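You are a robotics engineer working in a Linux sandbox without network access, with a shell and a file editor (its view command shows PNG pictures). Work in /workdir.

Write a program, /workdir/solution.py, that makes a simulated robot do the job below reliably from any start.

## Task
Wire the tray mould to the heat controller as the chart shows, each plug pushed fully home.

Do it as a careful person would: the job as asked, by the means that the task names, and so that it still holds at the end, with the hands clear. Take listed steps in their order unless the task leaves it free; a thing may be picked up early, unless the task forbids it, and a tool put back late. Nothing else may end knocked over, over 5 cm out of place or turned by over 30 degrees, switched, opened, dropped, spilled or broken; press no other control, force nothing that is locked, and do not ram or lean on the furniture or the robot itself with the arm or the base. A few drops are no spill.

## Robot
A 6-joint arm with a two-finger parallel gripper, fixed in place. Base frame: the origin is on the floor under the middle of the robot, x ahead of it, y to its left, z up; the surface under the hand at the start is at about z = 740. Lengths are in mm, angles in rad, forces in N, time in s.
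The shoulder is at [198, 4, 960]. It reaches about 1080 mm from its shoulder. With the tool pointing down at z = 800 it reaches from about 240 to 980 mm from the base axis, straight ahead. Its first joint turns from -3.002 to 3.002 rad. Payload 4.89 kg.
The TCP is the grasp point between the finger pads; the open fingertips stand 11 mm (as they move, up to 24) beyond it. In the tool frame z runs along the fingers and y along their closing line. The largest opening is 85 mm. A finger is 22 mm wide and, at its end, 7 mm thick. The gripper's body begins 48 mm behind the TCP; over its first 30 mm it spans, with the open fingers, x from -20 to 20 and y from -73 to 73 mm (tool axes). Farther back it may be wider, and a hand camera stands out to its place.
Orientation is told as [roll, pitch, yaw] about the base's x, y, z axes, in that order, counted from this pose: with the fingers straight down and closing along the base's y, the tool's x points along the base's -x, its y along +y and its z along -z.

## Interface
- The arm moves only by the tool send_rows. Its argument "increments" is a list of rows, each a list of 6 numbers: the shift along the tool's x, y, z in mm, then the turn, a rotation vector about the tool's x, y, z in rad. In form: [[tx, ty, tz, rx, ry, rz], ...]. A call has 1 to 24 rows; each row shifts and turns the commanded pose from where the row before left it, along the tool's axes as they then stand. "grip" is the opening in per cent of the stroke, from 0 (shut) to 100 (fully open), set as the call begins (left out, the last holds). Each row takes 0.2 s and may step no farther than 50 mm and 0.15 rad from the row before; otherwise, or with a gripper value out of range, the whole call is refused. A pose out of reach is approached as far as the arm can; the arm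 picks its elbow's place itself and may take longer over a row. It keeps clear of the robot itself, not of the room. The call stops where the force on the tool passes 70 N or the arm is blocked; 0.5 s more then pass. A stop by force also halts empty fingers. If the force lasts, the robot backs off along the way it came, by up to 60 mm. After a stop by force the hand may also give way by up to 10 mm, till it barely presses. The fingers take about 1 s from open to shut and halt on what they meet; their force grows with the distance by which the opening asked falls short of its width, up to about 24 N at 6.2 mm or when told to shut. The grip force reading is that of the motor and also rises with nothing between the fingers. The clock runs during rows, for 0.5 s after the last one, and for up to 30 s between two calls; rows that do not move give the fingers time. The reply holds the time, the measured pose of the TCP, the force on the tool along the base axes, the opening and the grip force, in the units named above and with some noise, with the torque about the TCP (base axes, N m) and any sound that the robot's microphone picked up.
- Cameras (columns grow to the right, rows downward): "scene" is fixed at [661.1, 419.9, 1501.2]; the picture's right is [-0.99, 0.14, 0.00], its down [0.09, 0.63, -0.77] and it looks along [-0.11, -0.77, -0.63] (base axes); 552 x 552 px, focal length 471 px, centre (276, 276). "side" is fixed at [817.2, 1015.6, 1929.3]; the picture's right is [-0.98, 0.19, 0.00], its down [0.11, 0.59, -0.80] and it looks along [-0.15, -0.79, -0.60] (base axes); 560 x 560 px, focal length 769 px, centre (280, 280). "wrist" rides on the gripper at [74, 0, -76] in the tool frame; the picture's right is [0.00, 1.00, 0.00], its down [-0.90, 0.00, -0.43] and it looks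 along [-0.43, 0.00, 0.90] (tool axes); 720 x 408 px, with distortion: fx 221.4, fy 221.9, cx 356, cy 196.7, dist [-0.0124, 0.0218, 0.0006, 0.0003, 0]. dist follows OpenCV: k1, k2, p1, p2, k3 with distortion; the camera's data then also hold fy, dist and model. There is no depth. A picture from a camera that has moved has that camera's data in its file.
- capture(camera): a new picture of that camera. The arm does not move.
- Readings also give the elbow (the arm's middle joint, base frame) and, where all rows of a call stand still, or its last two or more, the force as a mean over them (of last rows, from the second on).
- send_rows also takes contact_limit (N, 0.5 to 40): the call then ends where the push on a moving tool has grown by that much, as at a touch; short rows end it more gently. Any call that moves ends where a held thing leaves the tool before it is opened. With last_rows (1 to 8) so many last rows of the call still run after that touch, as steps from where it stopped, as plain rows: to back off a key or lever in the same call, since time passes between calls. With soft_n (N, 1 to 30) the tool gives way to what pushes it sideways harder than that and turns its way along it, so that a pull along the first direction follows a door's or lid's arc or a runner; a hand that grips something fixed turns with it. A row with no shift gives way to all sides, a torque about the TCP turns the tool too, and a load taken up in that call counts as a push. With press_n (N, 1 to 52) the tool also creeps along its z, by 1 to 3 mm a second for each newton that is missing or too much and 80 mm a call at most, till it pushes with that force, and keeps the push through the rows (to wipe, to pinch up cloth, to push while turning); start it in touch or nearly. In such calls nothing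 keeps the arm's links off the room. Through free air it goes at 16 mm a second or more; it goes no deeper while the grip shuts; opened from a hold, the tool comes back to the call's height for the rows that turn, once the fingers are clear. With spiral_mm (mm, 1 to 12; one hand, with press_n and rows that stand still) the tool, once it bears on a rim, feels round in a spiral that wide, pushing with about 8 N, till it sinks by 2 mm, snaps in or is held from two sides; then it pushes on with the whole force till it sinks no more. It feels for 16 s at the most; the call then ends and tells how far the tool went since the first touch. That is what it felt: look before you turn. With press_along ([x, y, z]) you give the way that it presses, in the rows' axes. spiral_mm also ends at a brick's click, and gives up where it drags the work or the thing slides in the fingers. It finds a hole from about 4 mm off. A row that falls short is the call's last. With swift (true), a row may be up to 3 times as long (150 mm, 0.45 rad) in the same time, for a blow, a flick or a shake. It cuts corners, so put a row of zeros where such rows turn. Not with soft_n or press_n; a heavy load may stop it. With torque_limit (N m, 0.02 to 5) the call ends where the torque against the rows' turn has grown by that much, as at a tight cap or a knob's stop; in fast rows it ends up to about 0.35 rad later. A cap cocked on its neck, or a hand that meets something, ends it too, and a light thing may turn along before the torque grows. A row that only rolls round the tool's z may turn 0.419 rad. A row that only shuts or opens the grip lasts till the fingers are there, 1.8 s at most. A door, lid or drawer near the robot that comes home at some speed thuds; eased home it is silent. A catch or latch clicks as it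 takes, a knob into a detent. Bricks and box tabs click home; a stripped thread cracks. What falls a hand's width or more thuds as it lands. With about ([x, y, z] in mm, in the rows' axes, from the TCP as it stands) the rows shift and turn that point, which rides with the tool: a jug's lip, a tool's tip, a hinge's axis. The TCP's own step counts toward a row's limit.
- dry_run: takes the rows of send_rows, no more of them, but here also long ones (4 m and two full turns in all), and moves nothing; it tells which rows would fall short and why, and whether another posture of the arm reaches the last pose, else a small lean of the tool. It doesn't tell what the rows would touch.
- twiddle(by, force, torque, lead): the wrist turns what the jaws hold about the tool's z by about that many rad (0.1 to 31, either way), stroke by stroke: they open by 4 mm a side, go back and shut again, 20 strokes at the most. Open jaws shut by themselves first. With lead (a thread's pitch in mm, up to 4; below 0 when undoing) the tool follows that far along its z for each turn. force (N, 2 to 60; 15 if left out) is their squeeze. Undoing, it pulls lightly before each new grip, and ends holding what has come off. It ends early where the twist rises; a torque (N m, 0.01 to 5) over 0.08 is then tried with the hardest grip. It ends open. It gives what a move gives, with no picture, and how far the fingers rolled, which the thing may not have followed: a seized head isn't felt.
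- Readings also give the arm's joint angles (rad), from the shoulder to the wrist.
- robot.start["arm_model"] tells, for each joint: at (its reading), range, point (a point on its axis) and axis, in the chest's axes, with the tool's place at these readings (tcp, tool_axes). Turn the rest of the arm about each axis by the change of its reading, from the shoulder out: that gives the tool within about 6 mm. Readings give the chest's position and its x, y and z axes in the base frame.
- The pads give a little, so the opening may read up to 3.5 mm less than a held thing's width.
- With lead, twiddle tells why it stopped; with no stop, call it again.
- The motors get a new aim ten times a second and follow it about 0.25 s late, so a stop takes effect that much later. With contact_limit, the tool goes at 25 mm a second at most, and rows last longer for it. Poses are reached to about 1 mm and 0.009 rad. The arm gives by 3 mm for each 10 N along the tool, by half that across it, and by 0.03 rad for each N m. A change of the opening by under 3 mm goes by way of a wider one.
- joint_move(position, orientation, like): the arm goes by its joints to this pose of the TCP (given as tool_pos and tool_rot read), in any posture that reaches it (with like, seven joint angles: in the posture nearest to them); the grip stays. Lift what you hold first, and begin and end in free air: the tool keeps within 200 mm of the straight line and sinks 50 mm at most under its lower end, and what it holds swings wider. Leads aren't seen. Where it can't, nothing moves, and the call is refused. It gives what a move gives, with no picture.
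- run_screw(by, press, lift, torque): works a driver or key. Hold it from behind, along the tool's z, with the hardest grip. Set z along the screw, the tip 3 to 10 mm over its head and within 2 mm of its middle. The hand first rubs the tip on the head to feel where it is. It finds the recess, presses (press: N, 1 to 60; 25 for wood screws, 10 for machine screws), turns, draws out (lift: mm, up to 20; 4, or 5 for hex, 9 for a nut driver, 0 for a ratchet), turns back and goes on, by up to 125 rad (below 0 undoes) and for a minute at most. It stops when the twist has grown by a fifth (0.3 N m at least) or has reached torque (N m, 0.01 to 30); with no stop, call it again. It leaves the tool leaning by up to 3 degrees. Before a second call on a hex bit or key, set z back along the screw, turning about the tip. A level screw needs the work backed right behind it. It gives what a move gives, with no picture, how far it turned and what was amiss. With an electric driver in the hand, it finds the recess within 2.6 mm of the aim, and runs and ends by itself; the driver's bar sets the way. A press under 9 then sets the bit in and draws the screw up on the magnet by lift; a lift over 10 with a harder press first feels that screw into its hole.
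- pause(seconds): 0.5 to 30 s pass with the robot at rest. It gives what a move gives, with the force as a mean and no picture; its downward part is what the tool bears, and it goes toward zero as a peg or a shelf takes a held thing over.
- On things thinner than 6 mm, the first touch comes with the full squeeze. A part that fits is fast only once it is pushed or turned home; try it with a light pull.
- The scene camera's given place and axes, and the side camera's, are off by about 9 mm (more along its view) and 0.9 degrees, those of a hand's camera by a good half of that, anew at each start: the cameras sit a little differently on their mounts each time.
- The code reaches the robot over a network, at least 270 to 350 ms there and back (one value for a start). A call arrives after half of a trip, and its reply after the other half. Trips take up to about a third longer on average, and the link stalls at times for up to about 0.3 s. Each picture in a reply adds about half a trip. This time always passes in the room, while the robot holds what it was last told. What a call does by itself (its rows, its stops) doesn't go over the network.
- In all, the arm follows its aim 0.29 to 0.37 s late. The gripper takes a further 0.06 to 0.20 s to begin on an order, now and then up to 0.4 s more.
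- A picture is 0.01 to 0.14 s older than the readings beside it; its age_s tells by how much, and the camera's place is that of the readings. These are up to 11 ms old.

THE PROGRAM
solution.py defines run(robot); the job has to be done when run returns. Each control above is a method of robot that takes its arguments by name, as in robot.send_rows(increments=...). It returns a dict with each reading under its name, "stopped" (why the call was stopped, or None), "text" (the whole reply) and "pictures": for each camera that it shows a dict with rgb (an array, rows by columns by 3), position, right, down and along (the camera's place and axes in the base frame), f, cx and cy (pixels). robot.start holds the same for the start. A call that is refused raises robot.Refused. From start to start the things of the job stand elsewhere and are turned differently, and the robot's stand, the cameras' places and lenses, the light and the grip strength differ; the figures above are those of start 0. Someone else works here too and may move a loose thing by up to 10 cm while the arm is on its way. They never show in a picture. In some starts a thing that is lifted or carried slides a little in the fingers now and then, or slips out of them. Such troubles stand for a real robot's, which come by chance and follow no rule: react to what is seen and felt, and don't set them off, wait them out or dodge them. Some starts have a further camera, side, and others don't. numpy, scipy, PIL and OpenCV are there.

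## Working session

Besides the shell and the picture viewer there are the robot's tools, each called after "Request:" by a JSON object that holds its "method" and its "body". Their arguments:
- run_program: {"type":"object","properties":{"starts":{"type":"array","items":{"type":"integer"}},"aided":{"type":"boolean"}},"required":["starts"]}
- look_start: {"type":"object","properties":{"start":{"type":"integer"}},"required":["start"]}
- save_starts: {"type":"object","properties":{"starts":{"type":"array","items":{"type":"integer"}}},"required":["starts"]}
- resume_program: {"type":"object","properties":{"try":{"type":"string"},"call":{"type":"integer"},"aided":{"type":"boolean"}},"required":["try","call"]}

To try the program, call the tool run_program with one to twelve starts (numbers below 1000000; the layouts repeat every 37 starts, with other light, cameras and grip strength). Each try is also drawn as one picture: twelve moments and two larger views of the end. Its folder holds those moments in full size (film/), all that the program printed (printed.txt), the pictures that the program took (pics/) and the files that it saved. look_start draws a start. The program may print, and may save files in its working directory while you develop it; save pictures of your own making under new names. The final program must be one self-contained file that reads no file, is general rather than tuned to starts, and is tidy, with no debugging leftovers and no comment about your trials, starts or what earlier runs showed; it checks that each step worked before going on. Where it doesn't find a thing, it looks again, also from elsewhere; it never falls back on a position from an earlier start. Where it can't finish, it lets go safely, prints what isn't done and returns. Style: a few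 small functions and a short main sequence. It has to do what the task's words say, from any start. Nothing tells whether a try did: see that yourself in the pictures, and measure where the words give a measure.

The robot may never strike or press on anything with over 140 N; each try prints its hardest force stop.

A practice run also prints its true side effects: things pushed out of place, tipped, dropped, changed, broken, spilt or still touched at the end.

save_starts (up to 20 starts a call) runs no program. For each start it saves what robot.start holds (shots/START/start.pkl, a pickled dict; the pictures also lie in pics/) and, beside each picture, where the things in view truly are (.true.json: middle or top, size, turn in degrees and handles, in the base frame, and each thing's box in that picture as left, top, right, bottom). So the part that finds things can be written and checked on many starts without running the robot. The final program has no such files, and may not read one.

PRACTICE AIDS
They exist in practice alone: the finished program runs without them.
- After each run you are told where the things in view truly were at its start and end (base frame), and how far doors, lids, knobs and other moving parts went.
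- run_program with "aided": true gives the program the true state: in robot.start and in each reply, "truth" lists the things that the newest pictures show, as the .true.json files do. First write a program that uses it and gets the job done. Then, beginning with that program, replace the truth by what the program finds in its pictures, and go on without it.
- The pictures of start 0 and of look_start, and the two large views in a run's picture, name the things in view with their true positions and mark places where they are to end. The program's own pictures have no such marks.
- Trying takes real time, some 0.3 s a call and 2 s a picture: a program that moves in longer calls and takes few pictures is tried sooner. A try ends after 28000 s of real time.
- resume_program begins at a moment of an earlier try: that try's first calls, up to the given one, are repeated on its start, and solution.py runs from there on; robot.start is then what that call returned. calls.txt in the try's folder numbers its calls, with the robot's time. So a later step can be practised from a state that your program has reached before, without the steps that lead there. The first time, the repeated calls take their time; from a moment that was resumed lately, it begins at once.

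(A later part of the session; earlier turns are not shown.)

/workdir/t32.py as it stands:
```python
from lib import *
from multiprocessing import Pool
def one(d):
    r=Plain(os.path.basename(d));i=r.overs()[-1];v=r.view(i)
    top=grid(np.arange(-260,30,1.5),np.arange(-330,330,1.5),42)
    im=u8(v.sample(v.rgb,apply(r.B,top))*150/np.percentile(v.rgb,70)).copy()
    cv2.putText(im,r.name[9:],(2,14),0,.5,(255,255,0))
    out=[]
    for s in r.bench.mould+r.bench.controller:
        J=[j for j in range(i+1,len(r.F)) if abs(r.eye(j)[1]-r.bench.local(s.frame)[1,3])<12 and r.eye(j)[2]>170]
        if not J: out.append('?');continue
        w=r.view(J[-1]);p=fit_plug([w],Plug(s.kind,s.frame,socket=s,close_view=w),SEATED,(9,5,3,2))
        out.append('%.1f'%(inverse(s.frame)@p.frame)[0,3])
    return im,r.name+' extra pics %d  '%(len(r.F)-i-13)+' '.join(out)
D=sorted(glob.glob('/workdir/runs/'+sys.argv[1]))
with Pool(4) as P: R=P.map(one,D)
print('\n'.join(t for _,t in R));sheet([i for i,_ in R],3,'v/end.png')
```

View /workdir/v/end.png

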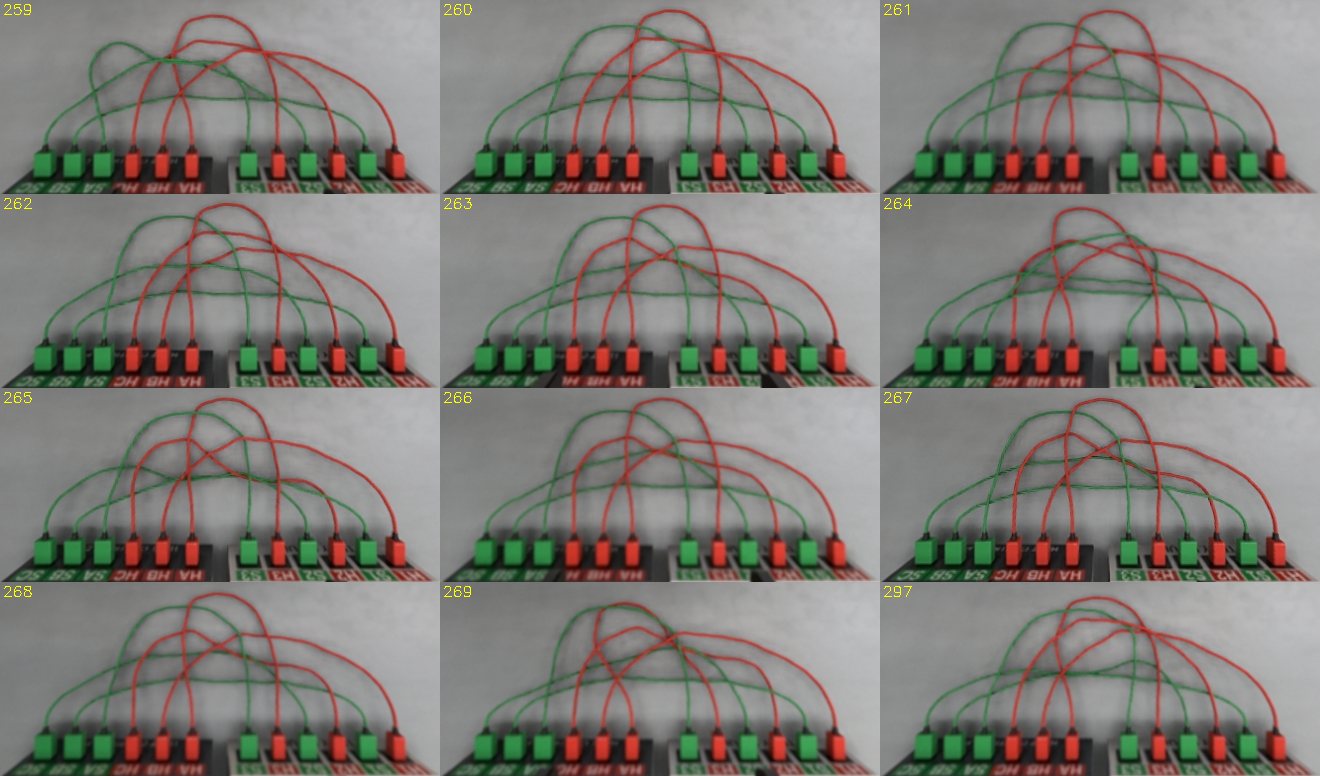

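Request:
{"method": "run_program", "body": {"starts": [270,271,272,273,274,275,276,277,278,279,280,281]}}

```text
start 270: the program ran to its end; ended at 832 s after 419 calls; force stops 0; side effects: none; picture: runs/026_start270/film.png
truly, at the start (base frame, mm): heater lead middle [535.0, -184.0, 744.0]; heater plug middle [725.0, 14.0, 749.0], turned -44.0 degrees; heater plug middle [345.0, -382.0, 749.0], turned 136.0 degrees; sensor lead middle [598.0, -186.0, 743.0]; sensor plug middle [792.0, 8.0, 746.0], turned -45.0 degrees; sensor plug middle [404.0, -379.0, 746.0], turned 135.0 degrees; heater lead middle [568.0, -282.0, 744.0]; heater plug middle [750.0, -76.0, 749.0], turned -41.0 degrees; heater plug middle [387.0, -487.0, 749.0], turned 139.0 degrees; sensor lead middle [653.0, -241.0, 743.0]; sensor plug middle [847.0, -47.0, 746.0], turned -45.0 degrees; sensor plug middle [460.0, -434.0, 746.0], turned 135.0 degrees; heater lead middle [598.0, -339.0, 744.0]; heater plug middle [794.0, -147.0, 749.0], turned -46.0 degrees; heater plug middle [402.0, -531.0, 749.0], turned 134.0 degrees; sensor lead middle [699.0, -322.0, 743.0]
truly, at the end (base frame, mm): heater lead middle [638.0, -213.0, 759.0]; heater plug middle [785.0, -268.0, 782.0], turned -135.0 degrees; heater plug middle [695.0, -358.0, 782.0], turned -135.0 degrees; sensor lead middle [579.0, -280.0, 758.0]; sensor plug middle [754.0, -298.0, 782.0], turned -135.0 degrees; sensor plug middle [601.0, -451.0, 782.0], turned -135.0 degrees; heater lead middle [704.0, -189.0, 760.0]; heater plug middle [910.0, -143.0, 782.0], turned -135.0 degrees; heater plug middle [664.0, -389.0, 782.0], turned -135.0 degrees; sensor lead middle [606.0, -303.0, 763.0]; sensor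 plug middle [816.0, -236.0, 782.0], turned -135.0 degrees; sensor plug middle [539.0, -513.0, 782.0], turned -135.0 degrees; heater lead middle [649.0, -231.0, 756.0]; heater plug middle [847.0, -206.0, 782.0], turned -135.0 degrees; heater plug middle [632.0, -420.0, 782.0], turned -135.0 degrees; sensor lead middle [671.0, -275.0, 763.0]
All six leads are wired as the chart shows.

start 271: the program ran to its end; ended at 1099 s after 573 calls; force stops 0; side effects: none; picture: runs/026_start271/film.png
truly, at the start (base frame, mm): heater lead middle [461.0, -476.0, 745.0]; heater plug middle [657.0, -287.0, 749.0], turned -46.0 degrees; heater plug middle [316.0, -700.0, 749.0], turned 161.0 degrees; sensor lead middle [648.0, -391.0, 744.0]; sensor plug middle [810.0, -185.0, 746.0], turned -43.0 degrees; sensor plug middle [657.0, -589.0, 750.0], turned -113.0 degrees; heater lead middle [533.0, -450.0, 745.0]; heater plug middle [748.0, -289.0, 749.0], turned -40.0 degrees; heater plug middle [319.0, -610.0, 749.0], turned 142.0 degrees; sensor lead middle [731.0, -410.0, 743.0]; sensor plug middle [940.0, -233.0, 746.0], turned -50.0 degrees; sensor plug middle [521.0, -586.0, 746.0], turned 130.0 degrees; heater lead middle [646.0, -614.0, 744.0]; heater plug middle [836.0, -417.0, 749.0], turned -45.0 degrees; heater plug middle [450.0, -806.0, 749.0], turned 135.0 degrees; sensor lead middle [709.0, -508.0, 743.0]
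truly, at the end (base frame, mm): heater lead middle [702.0, -401.0, 762.0]; heater plug middle [910.0, -355.0, 782.0], turned -135.0 degrees; heater plug middle [664.0, -601.0, 782.0], turned -135.0 degrees; sensor lead middle [598.0, -478.0, 760.0]; sensor plug middle [754.0, -511.0, 782.0], turned -135.0 degrees; sensor plug middle [601.0, -663.0, 782.0], turned -135.0 degrees; heater lead middle [638.0, -427.0, 760.0]; heater plug middle [785.0, -480.0, 782.0], turned -135.0 degrees; heater plug middle [695.0, -570.0, 782.0], turned -135.0 degrees; sensor lead middle [624.0, -517.0, 756.0]; sensor plug middle [816.0, -448.0, 782.0], turned -135.0 degrees; sensor plug middle [539.0, -726.0, 782.0], turned -135.0 degrees; heater lead middle [649.0, -442.0, 758.0]; heater plug middle [847.0, -418.0, 782.0], turned -135.0 degrees; heater plug middle [632.0, -632.0, 782.0], turned -135.0 degrees; sensor lead middle [674.0, -491.0, 755.0]
Looking again, since a plug slipped from the fingers.
All six leads are wired as the chart shows.

start 272: the program ran to its end; ended at 853 s after 455 calls; force stops 0; side effects: none; picture: runs/026_start272/film.png
truly, at the start (base frame, mm): heater lead middle [426.0, -277.0, 744.0]; heater plug middle [620.0, -82.0, 749.0], turned -45.0 degrees; heater plug middle [232.0, -471.0, 749.0], turned 135.0 degrees; sensor lead middle [492.0, -292.0, 743.0]; sensor plug middle [686.0, -98.0, 746.0], turned -45.0 degrees; sensor plug middle [298.0, -485.0, 746.0], turned 135.0 degrees; heater lead middle [505.0, -336.0, 744.0]; heater plug middle [699.0, -143.0, 749.0], turned -45.0 degrees; heater plug middle [307.0, -527.0, 749.0], turned 133.0 degrees; sensor lead middle [500.0, -449.0, 743.0]; sensor plug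 middle [660.0, -226.0, 746.0], turned -37.0 degrees; sensor plug middle [344.0, -674.0, 746.0], turned 152.0 degrees; heater lead middle [463.0, -444.0, 745.0]; heater plug middle [682.0, -278.0, 749.0], turned -54.0 degrees; heater plug middle [237.0, -598.0, 749.0], turned 114.0 degrees; sensor lead middle [602.0, -424.0, 743.0]
truly, at the end (base frame, mm): heater lead middle [529.0, -324.0, 760.0]; heater plug middle [679.0, -374.0, 782.0], turned -135.0 degrees; heater plug middle [588.0, -464.0, 782.0], turned -135.0 degrees; sensor lead middle [476.0, -383.0, 758.0]; sensor plug middle [647.0, -405.0, 782.0], turned -135.0 degrees; sensor plug middle [495.0, -557.0, 782.0], turned -135.0 degrees; heater lead middle [598.0, -294.0, 759.0]; heater plug middle [804.0, -249.0, 782.0], turned -135.0 degrees; heater plug middle [557.0, -495.0, 782.0], turned -135.0 degrees; sensor lead middle [513.0, -406.0, 757.0]; sensor plug middle [710.0, -342.0, 782.0], turned -135.0 degrees; sensor plug middle [433.0, -619.0, 782.0], turned -135.0 degrees; heater lead middle [535.0, -353.0, 758.0]; heater plug middle [741.0, -312.0, 782.0], turned -135.0 degrees; heater plug middle [526.0, -527.0, 782.0], turned -135.0 degrees; sensor lead middle [568.0, -384.0, 757.0]
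All six leads are wired as the chart shows.

start 273: the program ran to its end; ended at 806 s after 422 calls; force stops 0; side effects: none; picture: runs/026_start273/film.png
truly, at the start (base frame, mm): heater lead middle [563.0, 95.0, 744.0]; heater plug middle [565.0, 369.0, 749.0], turned -1.0 degrees; heater plug middle [560.0, -180.0, 749.0], turned 179.0 degrees; sensor lead middle [599.0, 196.0, 743.0]; sensor plug middle [612.0, 470.0, 746.0], turned -3.0 degrees; sensor plug middle [586.0, -78.0, 746.0], turned 177.0 degrees; heater lead middle [617.0, 56.0, 744.0]; heater plug middle [631.0, 330.0, 749.0], turned -3.0 degrees; heater plug middle [604.0, -218.0, 749.0], turned 177.0 degrees; sensor lead middle [682.0, 142.0, 743.0]; sensor plug middle [682.0, 416.0, 746.0], turned 0.0 degrees; sensor plug middle [682.0, -132.0, 746.0], turned -180.0 degrees; heater lead middle [710.0, 64.0, 744.0]; heater plug middle [716.0, 339.0, 749.0], turned -1.0 degrees; heater plug middle [704.0, -210.0, 749.0], turned 179.0 degrees; sensor lead middle [770.0, 138.0, 743.0]
truly, at the end (base frame, mm): heater lead middle [669.0, 152.0, 764.0]; heater plug middle [794.0, 304.0, 782.0], turned -90.0 degrees; heater plug middle [794.0, 0.0, 782.0], turned -90.0 degrees; sensor lead middle [658.0, 69.0, 759.0]; sensor plug middle [794.0, 172.0, 782.0], turned -90.0 degrees; sensor plug middle [794.0, -44.0, 782.0], turned -90.0 degrees; heater lead middle [681.0, 215.0, 758.0]; heater plug middle [794.0, 392.0, 782.0], turned -90.0 degrees; heater plug middle [794.0, 44.0, 782.0], turned -90.0 degrees; sensor lead middle [696.0, 64.0, 757.0]; sensor plug middle [794.0, 260.0, 782.0], turned -90.0 degrees; sensor plug middle [794.0, -131.0, 782.0],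 turned -90.0 degrees; heater lead middle [653.0, 153.0, 758.0]; heater plug middle [794.0, 216.0, 782.0], turned -90.0 degrees; heater plug middle [794.0, 88.0, 782.0], turned -90.0 degrees; sensor lead middle [722.0, 131.0, 757.0]
All six leads are wired as the chart shows.

start 274: the program ran to its end; ended at 1024 s after 532 calls; force stops 0; side effects: none; picture: runs/026_start274/film.png
truly, at the start (base frame, mm): heater lead middle [486.0, -326.0, 744.0]; heater plug middle [681.0, -133.0, 749.0], turned -45.0 degrees; heater plug middle [292.0, -519.0, 749.0], turned 135.0 degrees; sensor lead middle [572.0, -283.0, 743.0]; sensor plug middle [764.0, -88.0, 746.0], turned -45.0 degrees; sensor plug middle [379.0, -477.0, 746.0], turned 135.0 degrees; heater lead middle [538.0, -414.0, 744.0]; heater plug middle [700.0, -193.0, 749.0], turned -37.0 degrees; heater plug middle [377.0, -634.0, 749.0], turned 132.0 degrees; sensor lead middle [618.0, -347.0, 744.0]; sensor plug middle [811.0, -153.0, 746.0], turned -45.0 degrees; sensor plug middle [424.0, -540.0, 746.0], turned 135.0 degrees; heater lead middle [606.0, -453.0, 744.0]; heater plug middle [768.0, -232.0, 749.0], turned -36.0 degrees; heater plug middle [445.0, -677.0, 749.0], turned 145.0 degrees; sensor lead middle [687.0, -431.0, 743.0]
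truly, at the end (base frame, mm): heater lead middle [599.0, -323.0, 760.0]; heater plug middle [750.0, -374.0, 782.0], turned -135.0 degrees; heater plug middle [659.0, -464.0, 782.0], turned -135.0 degrees; sensor lead middle [542.0, -389.0, 759.0]; sensor plug middle [719.0, -404.0, 782.0], turned -135.0 degrees; sensor plug middle [566.0, -557.0, 782.0], turned -135.0 degrees; heater lead middle [668.0, -296.0, 757.0]; heater plug middle [874.0, -249.0, 782.0], turned -135.0 degrees; heater plug middle [628.0, -495.0, 781.0], turned -135.0 degrees; sensor lead middle [571.0, -408.0, 765.0]; sensor plug middle [781.0, -342.0, 782.0], turned -135.0 degrees; sensor plug middle [504.0, -619.0, 782.0], turned -135.0 degrees; heater lead middle [611.0, -362.0, 756.0]; heater plug middle [812.0, -311.0, 781.0], turned -135.0 degrees; heater plug middle [597.0, -526.0, 782.0], turned -135.0 degrees; sensor lead middle [636.0, -377.0, 759.0]
All six leads are wired as the chart shows.

start 275: the program ran to its end; ended at 807 s after 427 calls; force stops 0; side effects: none; picture: runs/026_start275/film.png
truly, at the start (base frame, mm): heater lead middle [483.0, -305.0, 744.0]; heater plug middle [672.0, -106.0, 749.0], turned -44.0 degrees; heater plug middle [294.0, -505.0, 749.0], turned 137.0 degrees; sensor lead middle [527.0, -327.0, 743.0]; sensor plug middle [721.0, -133.0, 746.0], turned -45.0 degrees; sensor plug middle [334.0, -520.0, 746.0], turned 135.0 degrees; heater lead middle [578.0, -341.0, 744.0]; heater plug middle [773.0, -147.0, 749.0], turned -45.0 degrees; heater plug middle [384.0, -535.0, 749.0], turned 135.0 degrees; sensor lead middle [536.0, -478.0, 743.0]; sensor plug middle [697.0, -265.0, 746.0], turned -58.0 degrees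; sensor plug middle [387.0, -707.0, 746.0], turned 146.0 degrees; heater lead middle [600.0, -410.0, 745.0]; heater plug middle [789.0, -213.0, 749.0], turned -40.0 degrees; heater plug middle [409.0, -606.0, 749.0], turned 138.0 degrees; sensor lead middle [683.0, -411.0, 743.0]
truly, at the end (base frame, mm): heater lead middle [565.0, -357.0, 760.0]; heater plug middle [714.0, -409.0, 782.0], turned -135.0 degrees; heater plug middle [624.0, -500.0, 781.0], turned -135.0 degrees; sensor lead middle [510.0, -420.0, 758.0]; sensor plug middle [683.0, -440.0, 782.0], turned -135.0 degrees; sensor plug middle [530.0, -593.0, 782.0], turned -134.0 degrees; heater lead middle [633.0, -330.0, 758.0]; heater plug middle [839.0, -285.0, 781.0], turned -135.0 degrees; heater plug middle [593.0, -531.0, 782.0], turned -135.0 degrees; sensor lead middle [540.0, -440.0, 760.0]; sensor plug middle [745.0, -378.0, 782.0], turned -135.0 degrees; sensor plug middle [468.0, -655.0, 782.0], turned -135.0 degrees; heater lead middle [584.0, -383.0, 756.0]; heater plug middle [777.0, -347.0, 782.0], turned -135.0 degrees; heater plug middle [562.0, -562.0, 782.0], turned -135.0 degrees; sensor lead middle [598.0, -416.0, 767.0]
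All six leads are wired as the chart shows.

start 276: the program ran to its end; ended at 877 s after 446 calls; force stops 0; side effects: none; picture: runs/026_start276/film.png
truly, at the start (base frame, mm): heater lead middle [511.0, -345.0, 744.0]; heater plug middle [696.0, -143.0, 749.0], turned -42.0 degrees; heater plug middle [326.0, -548.0, 749.0], turned 138.0 degrees; sensor lead middle [482.0, -527.0, 743.0]; sensor plug middle [626.0, -294.0, 746.0], turned -32.0 degrees; sensor plug middle [337.0, -759.0, 746.0], turned 144.0 degrees; heater lead middle [629.0, -409.0, 746.0]; heater plug middle [857.0, -257.0, 749.0], turned -55.0 degrees; heater plug middle [402.0, -564.0, 749.0], turned 127.0 degrees; sensor lead middle [583.0, -453.0, 743.0]; sensor plug middle [777.0, -259.0, 746.0], turned -43.0 degrees; sensor plug middle [387.0, -644.0, 746.0], turned 132.0 degrees; heater lead middle [529.0, -509.0, 746.0]; heater plug middle [709.0, -313.0, 751.0], turned -30.0 degrees; heater plug middle [314.0, -674.0, 749.0], turned 133.0 degrees; sensor lead middle [615.0, -550.0, 743.0]
truly, at the end (base frame, mm): heater lead middle [567.0, -426.0, 759.0]; heater plug middle [715.0, -480.0, 782.0], turned -135.0 degrees; heater plug middle [624.0, -570.0, 781.0], turned -135.0 degrees; sensor lead middle [511.0, -491.0, 756.0]; sensor plug middle [683.0, -510.0, 782.0], turned -135.0 degrees; sensor plug middle [530.0, -663.0, 782.0], turned -135.0 degrees; heater lead middle [634.0, -418.0, 759.0]; heater plug middle [839.0, -355.0, 782.0], turned -135.0 degrees; heater plug middle [593.0, -601.0, 782.0], turned -135.0 degrees; sensor lead middle [559.0, -513.0, 761.0]; sensor plug middle [745.0, -448.0, 782.0], turned -135.0 degrees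; sensor plug middle [468.0, -725.0, 782.0], turned -135.0 degrees; heater lead middle [572.0, -459.0, 759.0]; heater plug middle [777.0, -417.0, 782.0], turned -135.0 degrees; heater plug middle [562.0, -632.0, 782.0], turned -135.0 degrees; sensor lead middle [604.0, -490.0, 755.0]
Looking again, since a plug slid in the fingers.
Looking again, since a plug slipped from the fingers.
All six leads are wired as the chart shows.

start 277: the program ran to its end; ended at 1022 s after 549 calls; force stops 0; side effects: none; picture: runs/026_start277/film.png
truly, at the start (base frame, mm): heater lead middle [557.0, -154.0, 744.0]; heater plug middle [759.0, 31.0, 749.0], turned -48.0 degrees; heater plug middle [354.0, -340.0, 749.0], turned 132.0 degrees; sensor lead middle [598.0, -186.0, 743.0]; sensor plug middle [792.0, 8.0, 746.0], turned -45.0 degrees; sensor plug middle [404.0, -379.0, 746.0], turned 135.0 degrees; heater lead middle [512.0, -219.0, 744.0]; heater plug middle [715.0, -34.0, 749.0], turned -48.0 degrees; heater plug middle [310.0, -405.0, 749.0], turned 132.0 degrees; sensor lead middle [681.0, -196.0, 743.0]; sensor plug middle [874.0, 0.0, 746.0], turned -45.0 degrees; sensor plug middle [489.0, -390.0, 746.0], turned 135.0 degrees; heater lead middle [747.0, -270.0, 745.0]; heater plug middle [932.0, -67.0, 749.0], turned -46.0 degrees; heater plug middle [573.0, -482.0, 749.0], turned 142.0 degrees; sensor lead middle [648.0, -382.0, 743.0]
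truly, at the end (base frame, mm): heater lead middle [637.0, -215.0, 760.0]; heater plug middle [785.0, -268.0, 782.0], turned -135.0 degrees; heater plug middle [695.0, -358.0, 782.0], turned -135.0 degrees; sensor lead middle [583.0, -278.0, 758.0]; sensor plug middle [754.0, -298.0, 782.0], turned -135.0 degrees; sensor plug middle [601.0, -451.0, 782.0], turned -135.0 degrees; heater lead middle [704.0, -187.0, 761.0]; heater plug middle [910.0, -143.0, 782.0], turned -135.0 degrees; heater plug middle [663.0, -389.0, 783.0], turned -135.0 degrees; sensor lead middle [608.0, -303.0, 762.0]; sensor plug middle [816.0, -236.0, 782.0], turned -135.0 degrees; sensor plug middle [539.0, -514.0, 782.0], turned -135.0 degrees; heater lead middle [650.0, -231.0, 755.0]; heater plug middle [847.0, -206.0, 782.0], turned -135.0 degrees; heater plug middle [632.0, -420.0, 782.0], turned -135.0 degrees; sensor lead middle [671.0, -274.0, 763.0]
Looking again, since a plug slipped from the fingers.
Looking again, since something is in the fingers' way.
All six leads are wired as the chart shows.

start 278: the program ran to its end; ended at 815 s after 432 calls; force stops 0; side effects: none; picture: runs/026_start278/film.png
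truly, at the start (base frame, mm): heater lead middle [399.0, -237.0, 744.0]; heater plug middle [591.0, -41.0, 749.0], turned -44.0 degrees; heater plug middle [208.0, -434.0, 749.0], turned 136.0 degrees; sensor lead middle [456.0, -247.0, 743.0]; sensor plug middle [654.0, -59.0, 746.0], turned -44.0 degrees; sensor plug middle [249.0, -427.0, 746.0], turned 133.0 degrees; heater lead middle [397.0, -341.0, 744.0]; heater plug middle [605.0, -161.0, 749.0], turned -49.0 degrees; heater plug middle [190.0, -521.0, 749.0], turned 132.0 degrees; sensor lead middle [512.0, -311.0, 743.0]; sensor plug middle [706.0, -118.0, 746.0], turned -45.0 degrees; sensor plug middle [315.0, -502.0, 746.0], turned 132.0 degrees; heater lead middle [470.0, -404.0, 744.0]; heater plug middle [675.0, -222.0, 749.0], turned -50.0 degrees; heater plug middle [259.0, -579.0, 749.0], turned 121.0 degrees; sensor lead middle [593.0, -357.0, 743.0]
truly, at the end (base frame, mm): heater lead middle [561.0, -257.0, 765.0]; heater plug middle [768.0, -214.0, 782.0], turned -135.0 degrees; heater plug middle [522.0, -460.0, 782.0], turned -135.0 degrees; sensor lead middle [440.0, -348.0, 759.0]; sensor plug middle [612.0, -369.0, 782.0], turned -135.0 degrees; sensor plug middle [459.0, -522.0, 782.0], turned -135.0 degrees; heater lead middle [508.0, -299.0, 758.0]; heater plug middle [706.0, -276.0, 782.0], turned -135.0 degrees; heater plug middle [491.0, -491.0, 782.0], turned -135.0 degrees; sensor lead middle [468.0, -376.0, 756.0]; sensor plug middle [674.0, -307.0, 782.0], turned -135.0 degrees; sensor plug middle [397.0, -584.0, 782.0], turned -135.0 degrees; heater lead middle [499.0, -284.0, 758.0]; heater plug middle [644.0, -338.0, 782.0], turned -135.0 degrees; heater plug middle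 [553.0, -429.0, 782.0], turned -135.0 degrees; sensor lead middle [532.0, -348.0, 757.0]
All six leads are wired as the chart shows.

start 279: the program ran to its end; ended at 737 s after 392 calls; force stops 0; side effects: none; picture: runs/026_start279/film.png
truly, at the start (base frame, mm): heater lead middle [429.0, -247.0, 744.0]; heater plug middle [620.0, -50.0, 749.0], turned -44.0 degrees; heater plug middle [239.0, -445.0, 749.0], turned 136.0 degrees; sensor lead middle [388.0, -335.0, 743.0]; sensor plug middle [567.0, -127.0, 746.0], turned -40.0 degrees; sensor plug middle [213.0, -545.0, 746.0], turned 137.0 degrees; heater lead middle [472.0, -276.0, 744.0]; heater plug middle [664.0, -79.0, 749.0], turned -46.0 degrees; heater plug middle [271.0, -462.0, 749.0], turned 129.0 degrees; sensor lead middle [510.0, -313.0, 743.0]; sensor plug middle [705.0, -120.0, 746.0], turned -45.0 degrees; sensor plug middle [315.0, -505.0, 746.0], turned 135.0 degrees; heater lead middle [531.0, -349.0, 744.0]; heater plug middle [724.0, -153.0, 749.0], turned -45.0 degrees; heater plug middle [339.0, -544.0, 749.0], turned 135.0 degrees; sensor lead middle [588.0, -355.0, 743.0]
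truly, at the end (base frame, mm): heater lead middle [562.0, -257.0, 765.0]; heater plug middle [768.0, -214.0, 782.0], turned -135.0 degrees; heater plug middle [522.0, -460.0, 782.0], turned -135.0 degrees; sensor lead middle [434.0, -355.0, 759.0]; sensor plug middle [612.0, -369.0, 782.0], turned -135.0 degrees; sensor plug middle [459.0, -522.0, 782.0], turned -135.0 degrees; heater lead middle [507.0, -298.0, 761.0]; heater plug middle [706.0, -276.0, 782.0], turned -135.0 degrees; heater plug middle [491.0, -491.0, 782.0], turned -135.0 degrees; sensor lead middle [470.0, -376.0, 756.0]; sensor plug middle [675.0, -307.0, 782.0], turned -135.0 degrees; sensor plug middle [397.0, -584.0, 782.0], turned -135.0 degrees; heater lead middle [502.0, -286.0, 757.0]; heater plug middle [644.0, -338.0, 782.0], turned -135.0 degrees; heater plug middle [553.0, -429.0, 782.0], turned -135.0 degrees; sensor lead middle [532.0, -347.0, 757.0]
All six leads are wired as the chart shows.

start 280: the program ran to its end; ended at 960 s after 503 calls; force stops 0; side effects: none; picture: runs/026_start280/film.png
truly, at the start (base frame, mm): heater lead middle [466.0, -447.0, 744.0]; heater plug middle [628.0, -226.0, 749.0], turned -38.0 degrees; heater plug middle [310.0, -673.0, 749.0], turned 142.0 degrees; sensor lead middle [564.0, -364.0, 743.0]; sensor plug middle [757.0, -168.0, 746.0], turned -45.0 degrees; sensor plug middle [371.0, -557.0, 747.0], turned 131.0 degrees; heater lead middle [568.0, -434.0, 744.0]; heater plug middle [758.0, -237.0, 749.0], turned -41.0 degrees; heater plug middle [393.0, -642.0, 749.0], turned 151.0 degrees; sensor lead middle [667.0, -379.0, 743.0]; sensor plug middle [864.0, -189.0, 746.0], turned -46.0 degrees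; sensor plug middle [470.0, -567.0, 746.0], turned 128.0 degrees; heater lead middle [572.0, -554.0, 744.0]; heater plug middle [751.0, -346.0, 749.0], turned -41.0 degrees; heater plug middle [393.0, -763.0, 749.0], turned 139.0 degrees; sensor lead middle [738.0, -443.0, 743.0]
truly, at the end (base frame, mm): heater lead middle [614.0, -403.0, 764.0]; heater plug middle [812.0, -382.0, 782.0], turned -135.0 degrees; heater plug middle [597.0, -597.0, 782.0], turned -135.0 degrees; sensor lead middle [544.0, -457.0, 759.0]; sensor plug middle [718.0, -475.0, 782.0], turned -135.0 degrees; sensor plug middle [565.0, -628.0, 782.0], turned -135.0 degrees; heater lead middle [605.0, -389.0, 758.0]; heater plug middle [750.0, -445.0, 782.0], turned -135.0 degrees; heater plug middle [659.0, -535.0, 782.0], turned -135.0 degrees; sensor lead middle [592.0, -478.0, 758.0]; sensor plug middle [780.0, -413.0, 782.0], turned -135.0 degrees; sensor plug middle [503.0, -690.0, 782.0], turned -135.0 degrees; heater lead middle [668.0, -383.0, 759.0]; heater plug middle [874.0, -320.0, 782.0], turned -135.0 degrees; heater plug middle [628.0, -566.0, 782.0], turned -135.0 degrees; sensor lead middle [640.0, -454.0, 758.0]
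All six leads are wired as the chart shows.

start 281: the program ran to its end; ended at 842 s after 434 calls; force stops 0; side effects: none; picture: runs/026_start281/film.png
truly, at the start (base frame, mm): heater lead middle [496.0, -201.0, 744.0]; heater plug middle [686.0, -3.0, 749.0], turned -44.0 degrees; heater plug middle [306.0, -400.0, 749.0], turned 138.0 degrees; sensor lead middle [654.0, -203.0, 743.0]; sensor plug middle [875.0, -42.0, 746.0], turned -53.0 degrees; sensor plug middle [432.0, -363.0, 747.0], turned 124.0 degrees; heater lead middle [581.0, -236.0, 744.0]; heater plug middle [776.0, -43.0, 749.0], turned -44.0 degrees; heater plug middle [390.0, -431.0, 749.0], turned 132.0 degrees; sensor lead middle [627.0, -271.0, 746.0]; sensor plug middle [855.0, -124.0, 746.0], turned 120.0 degrees; sensor plug middle [389.0, -347.0, 752.0], turned -115.0 degrees; heater lead middle [578.0, -320.0, 746.0]; heater plug middle [785.0, -141.0, 749.0], turned -46.0 degrees; heater plug middle [371.0, -499.0, 749.0], turned 133.0 degrees; sensor lead middle [552.0, -357.0, 744.0]
truly, at the end (base frame, mm): heater lead middle [600.0, -251.0, 760.0]; heater plug middle [750.0, -303.0, 782.0], turned -135.0 degrees; heater plug middle [659.0, -393.0, 782.0], turned -135.0 degrees; sensor lead middle [583.0, -296.0, 760.0]; sensor plug middle [719.0, -334.0, 782.0], turned -135.0 degrees; sensor plug middle [566.0, -486.0, 782.0], turned -135.0 degrees; heater lead middle [615.0, -262.0, 760.0]; heater plug middle [812.0, -241.0, 782.0], turned -135.0 degrees; heater plug middle [597.0, -456.0, 782.0], turned -135.0 degrees; sensor lead middle [639.0, -307.0, 760.0]; sensor plug middle [843.0, -209.0, 782.0], turned 45.0 degrees; sensor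 plug middle [535.0, -517.0, 782.0], turned 45.0 degrees; heater lead middle [669.0, -250.0, 759.0]; heater plug middle [874.0, -179.0, 782.0], turned -135.0 degrees; heater plug middle [628.0, -424.0, 782.0], turned -135.0 degrees; sensor lead middle [573.0, -342.0, 757.0]
Looking again, since a plug slipped from the fingers.
All six leads are wired as the chart shows.
```

```bash
cd /workdir && python t32.py '026_*'
```

```text
026_start270 extra pics 0  0.1 0.3 0.2 0.4 0.2 0.4 0.2 0.3 0.0 0.5 0.2 0.4
026_start271 extra pics 0  -0.1 0.2 -0.4 0.5 -0.3 0.3 0.1 0.2 0.3 0.0 -0.1 0.1
026_start272 extra pics 0  -0.4 0.5 -0.1 0.2 -0.1 0.5 -0.0 0.1 -0.1 0.2 0.0 0.3
026_start273 extra pics 0  0.2 0.4 -0.0 0.1 -0.3 0.4 0.1 -0.3 -0.0 0.2 0.0 0.4
026_start274 extra pics 0  0.1 0.5 -0.2 0.4 0.3 -0.3 0.1 -0.0 0.2 0.4 0.3 0.3
026_start275 extra pics 0  -0.2 0.2 -0.1 0.3 -0.0 0.3 -0.2 -0.2 -0.0 -0.1 0.5 0.3
026_start276 extra pics 0  0.2 0.2 -0.2 0.3 0.4 0.1 -0.3 -0.2 -0.1 0.0 0.1 0.0
026_start277 extra pics 1  -0.1 0.1 -0.1 0.1 -0.4 0.0 0.1 -0.5 -0.2 0.1 -0.3 0.2
026_start278 extra pics 1  0.1 0.2 -0.4 -0.0 -0.8 0.1 -0.1 0.2 0.2 0.6 0.3 0.5
026_start279 extra pics 0  -0.3 0.5 -0.1 0.5 0.2 0.2 -0.2 -0.1 0.1 0.3 0.4 0.2
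026_start280 extra pics 0  0.6 0.3 0.0 0.4 -0.1 0.3 -0.1 0.4 -0.2 0.4 0.1 0.1
026_start281 extra pics 0  0.2 0.5 -0.1 0.3 0.1 0.2 -0.2 -0.2 0.1 0.3 0.2 0.2
```

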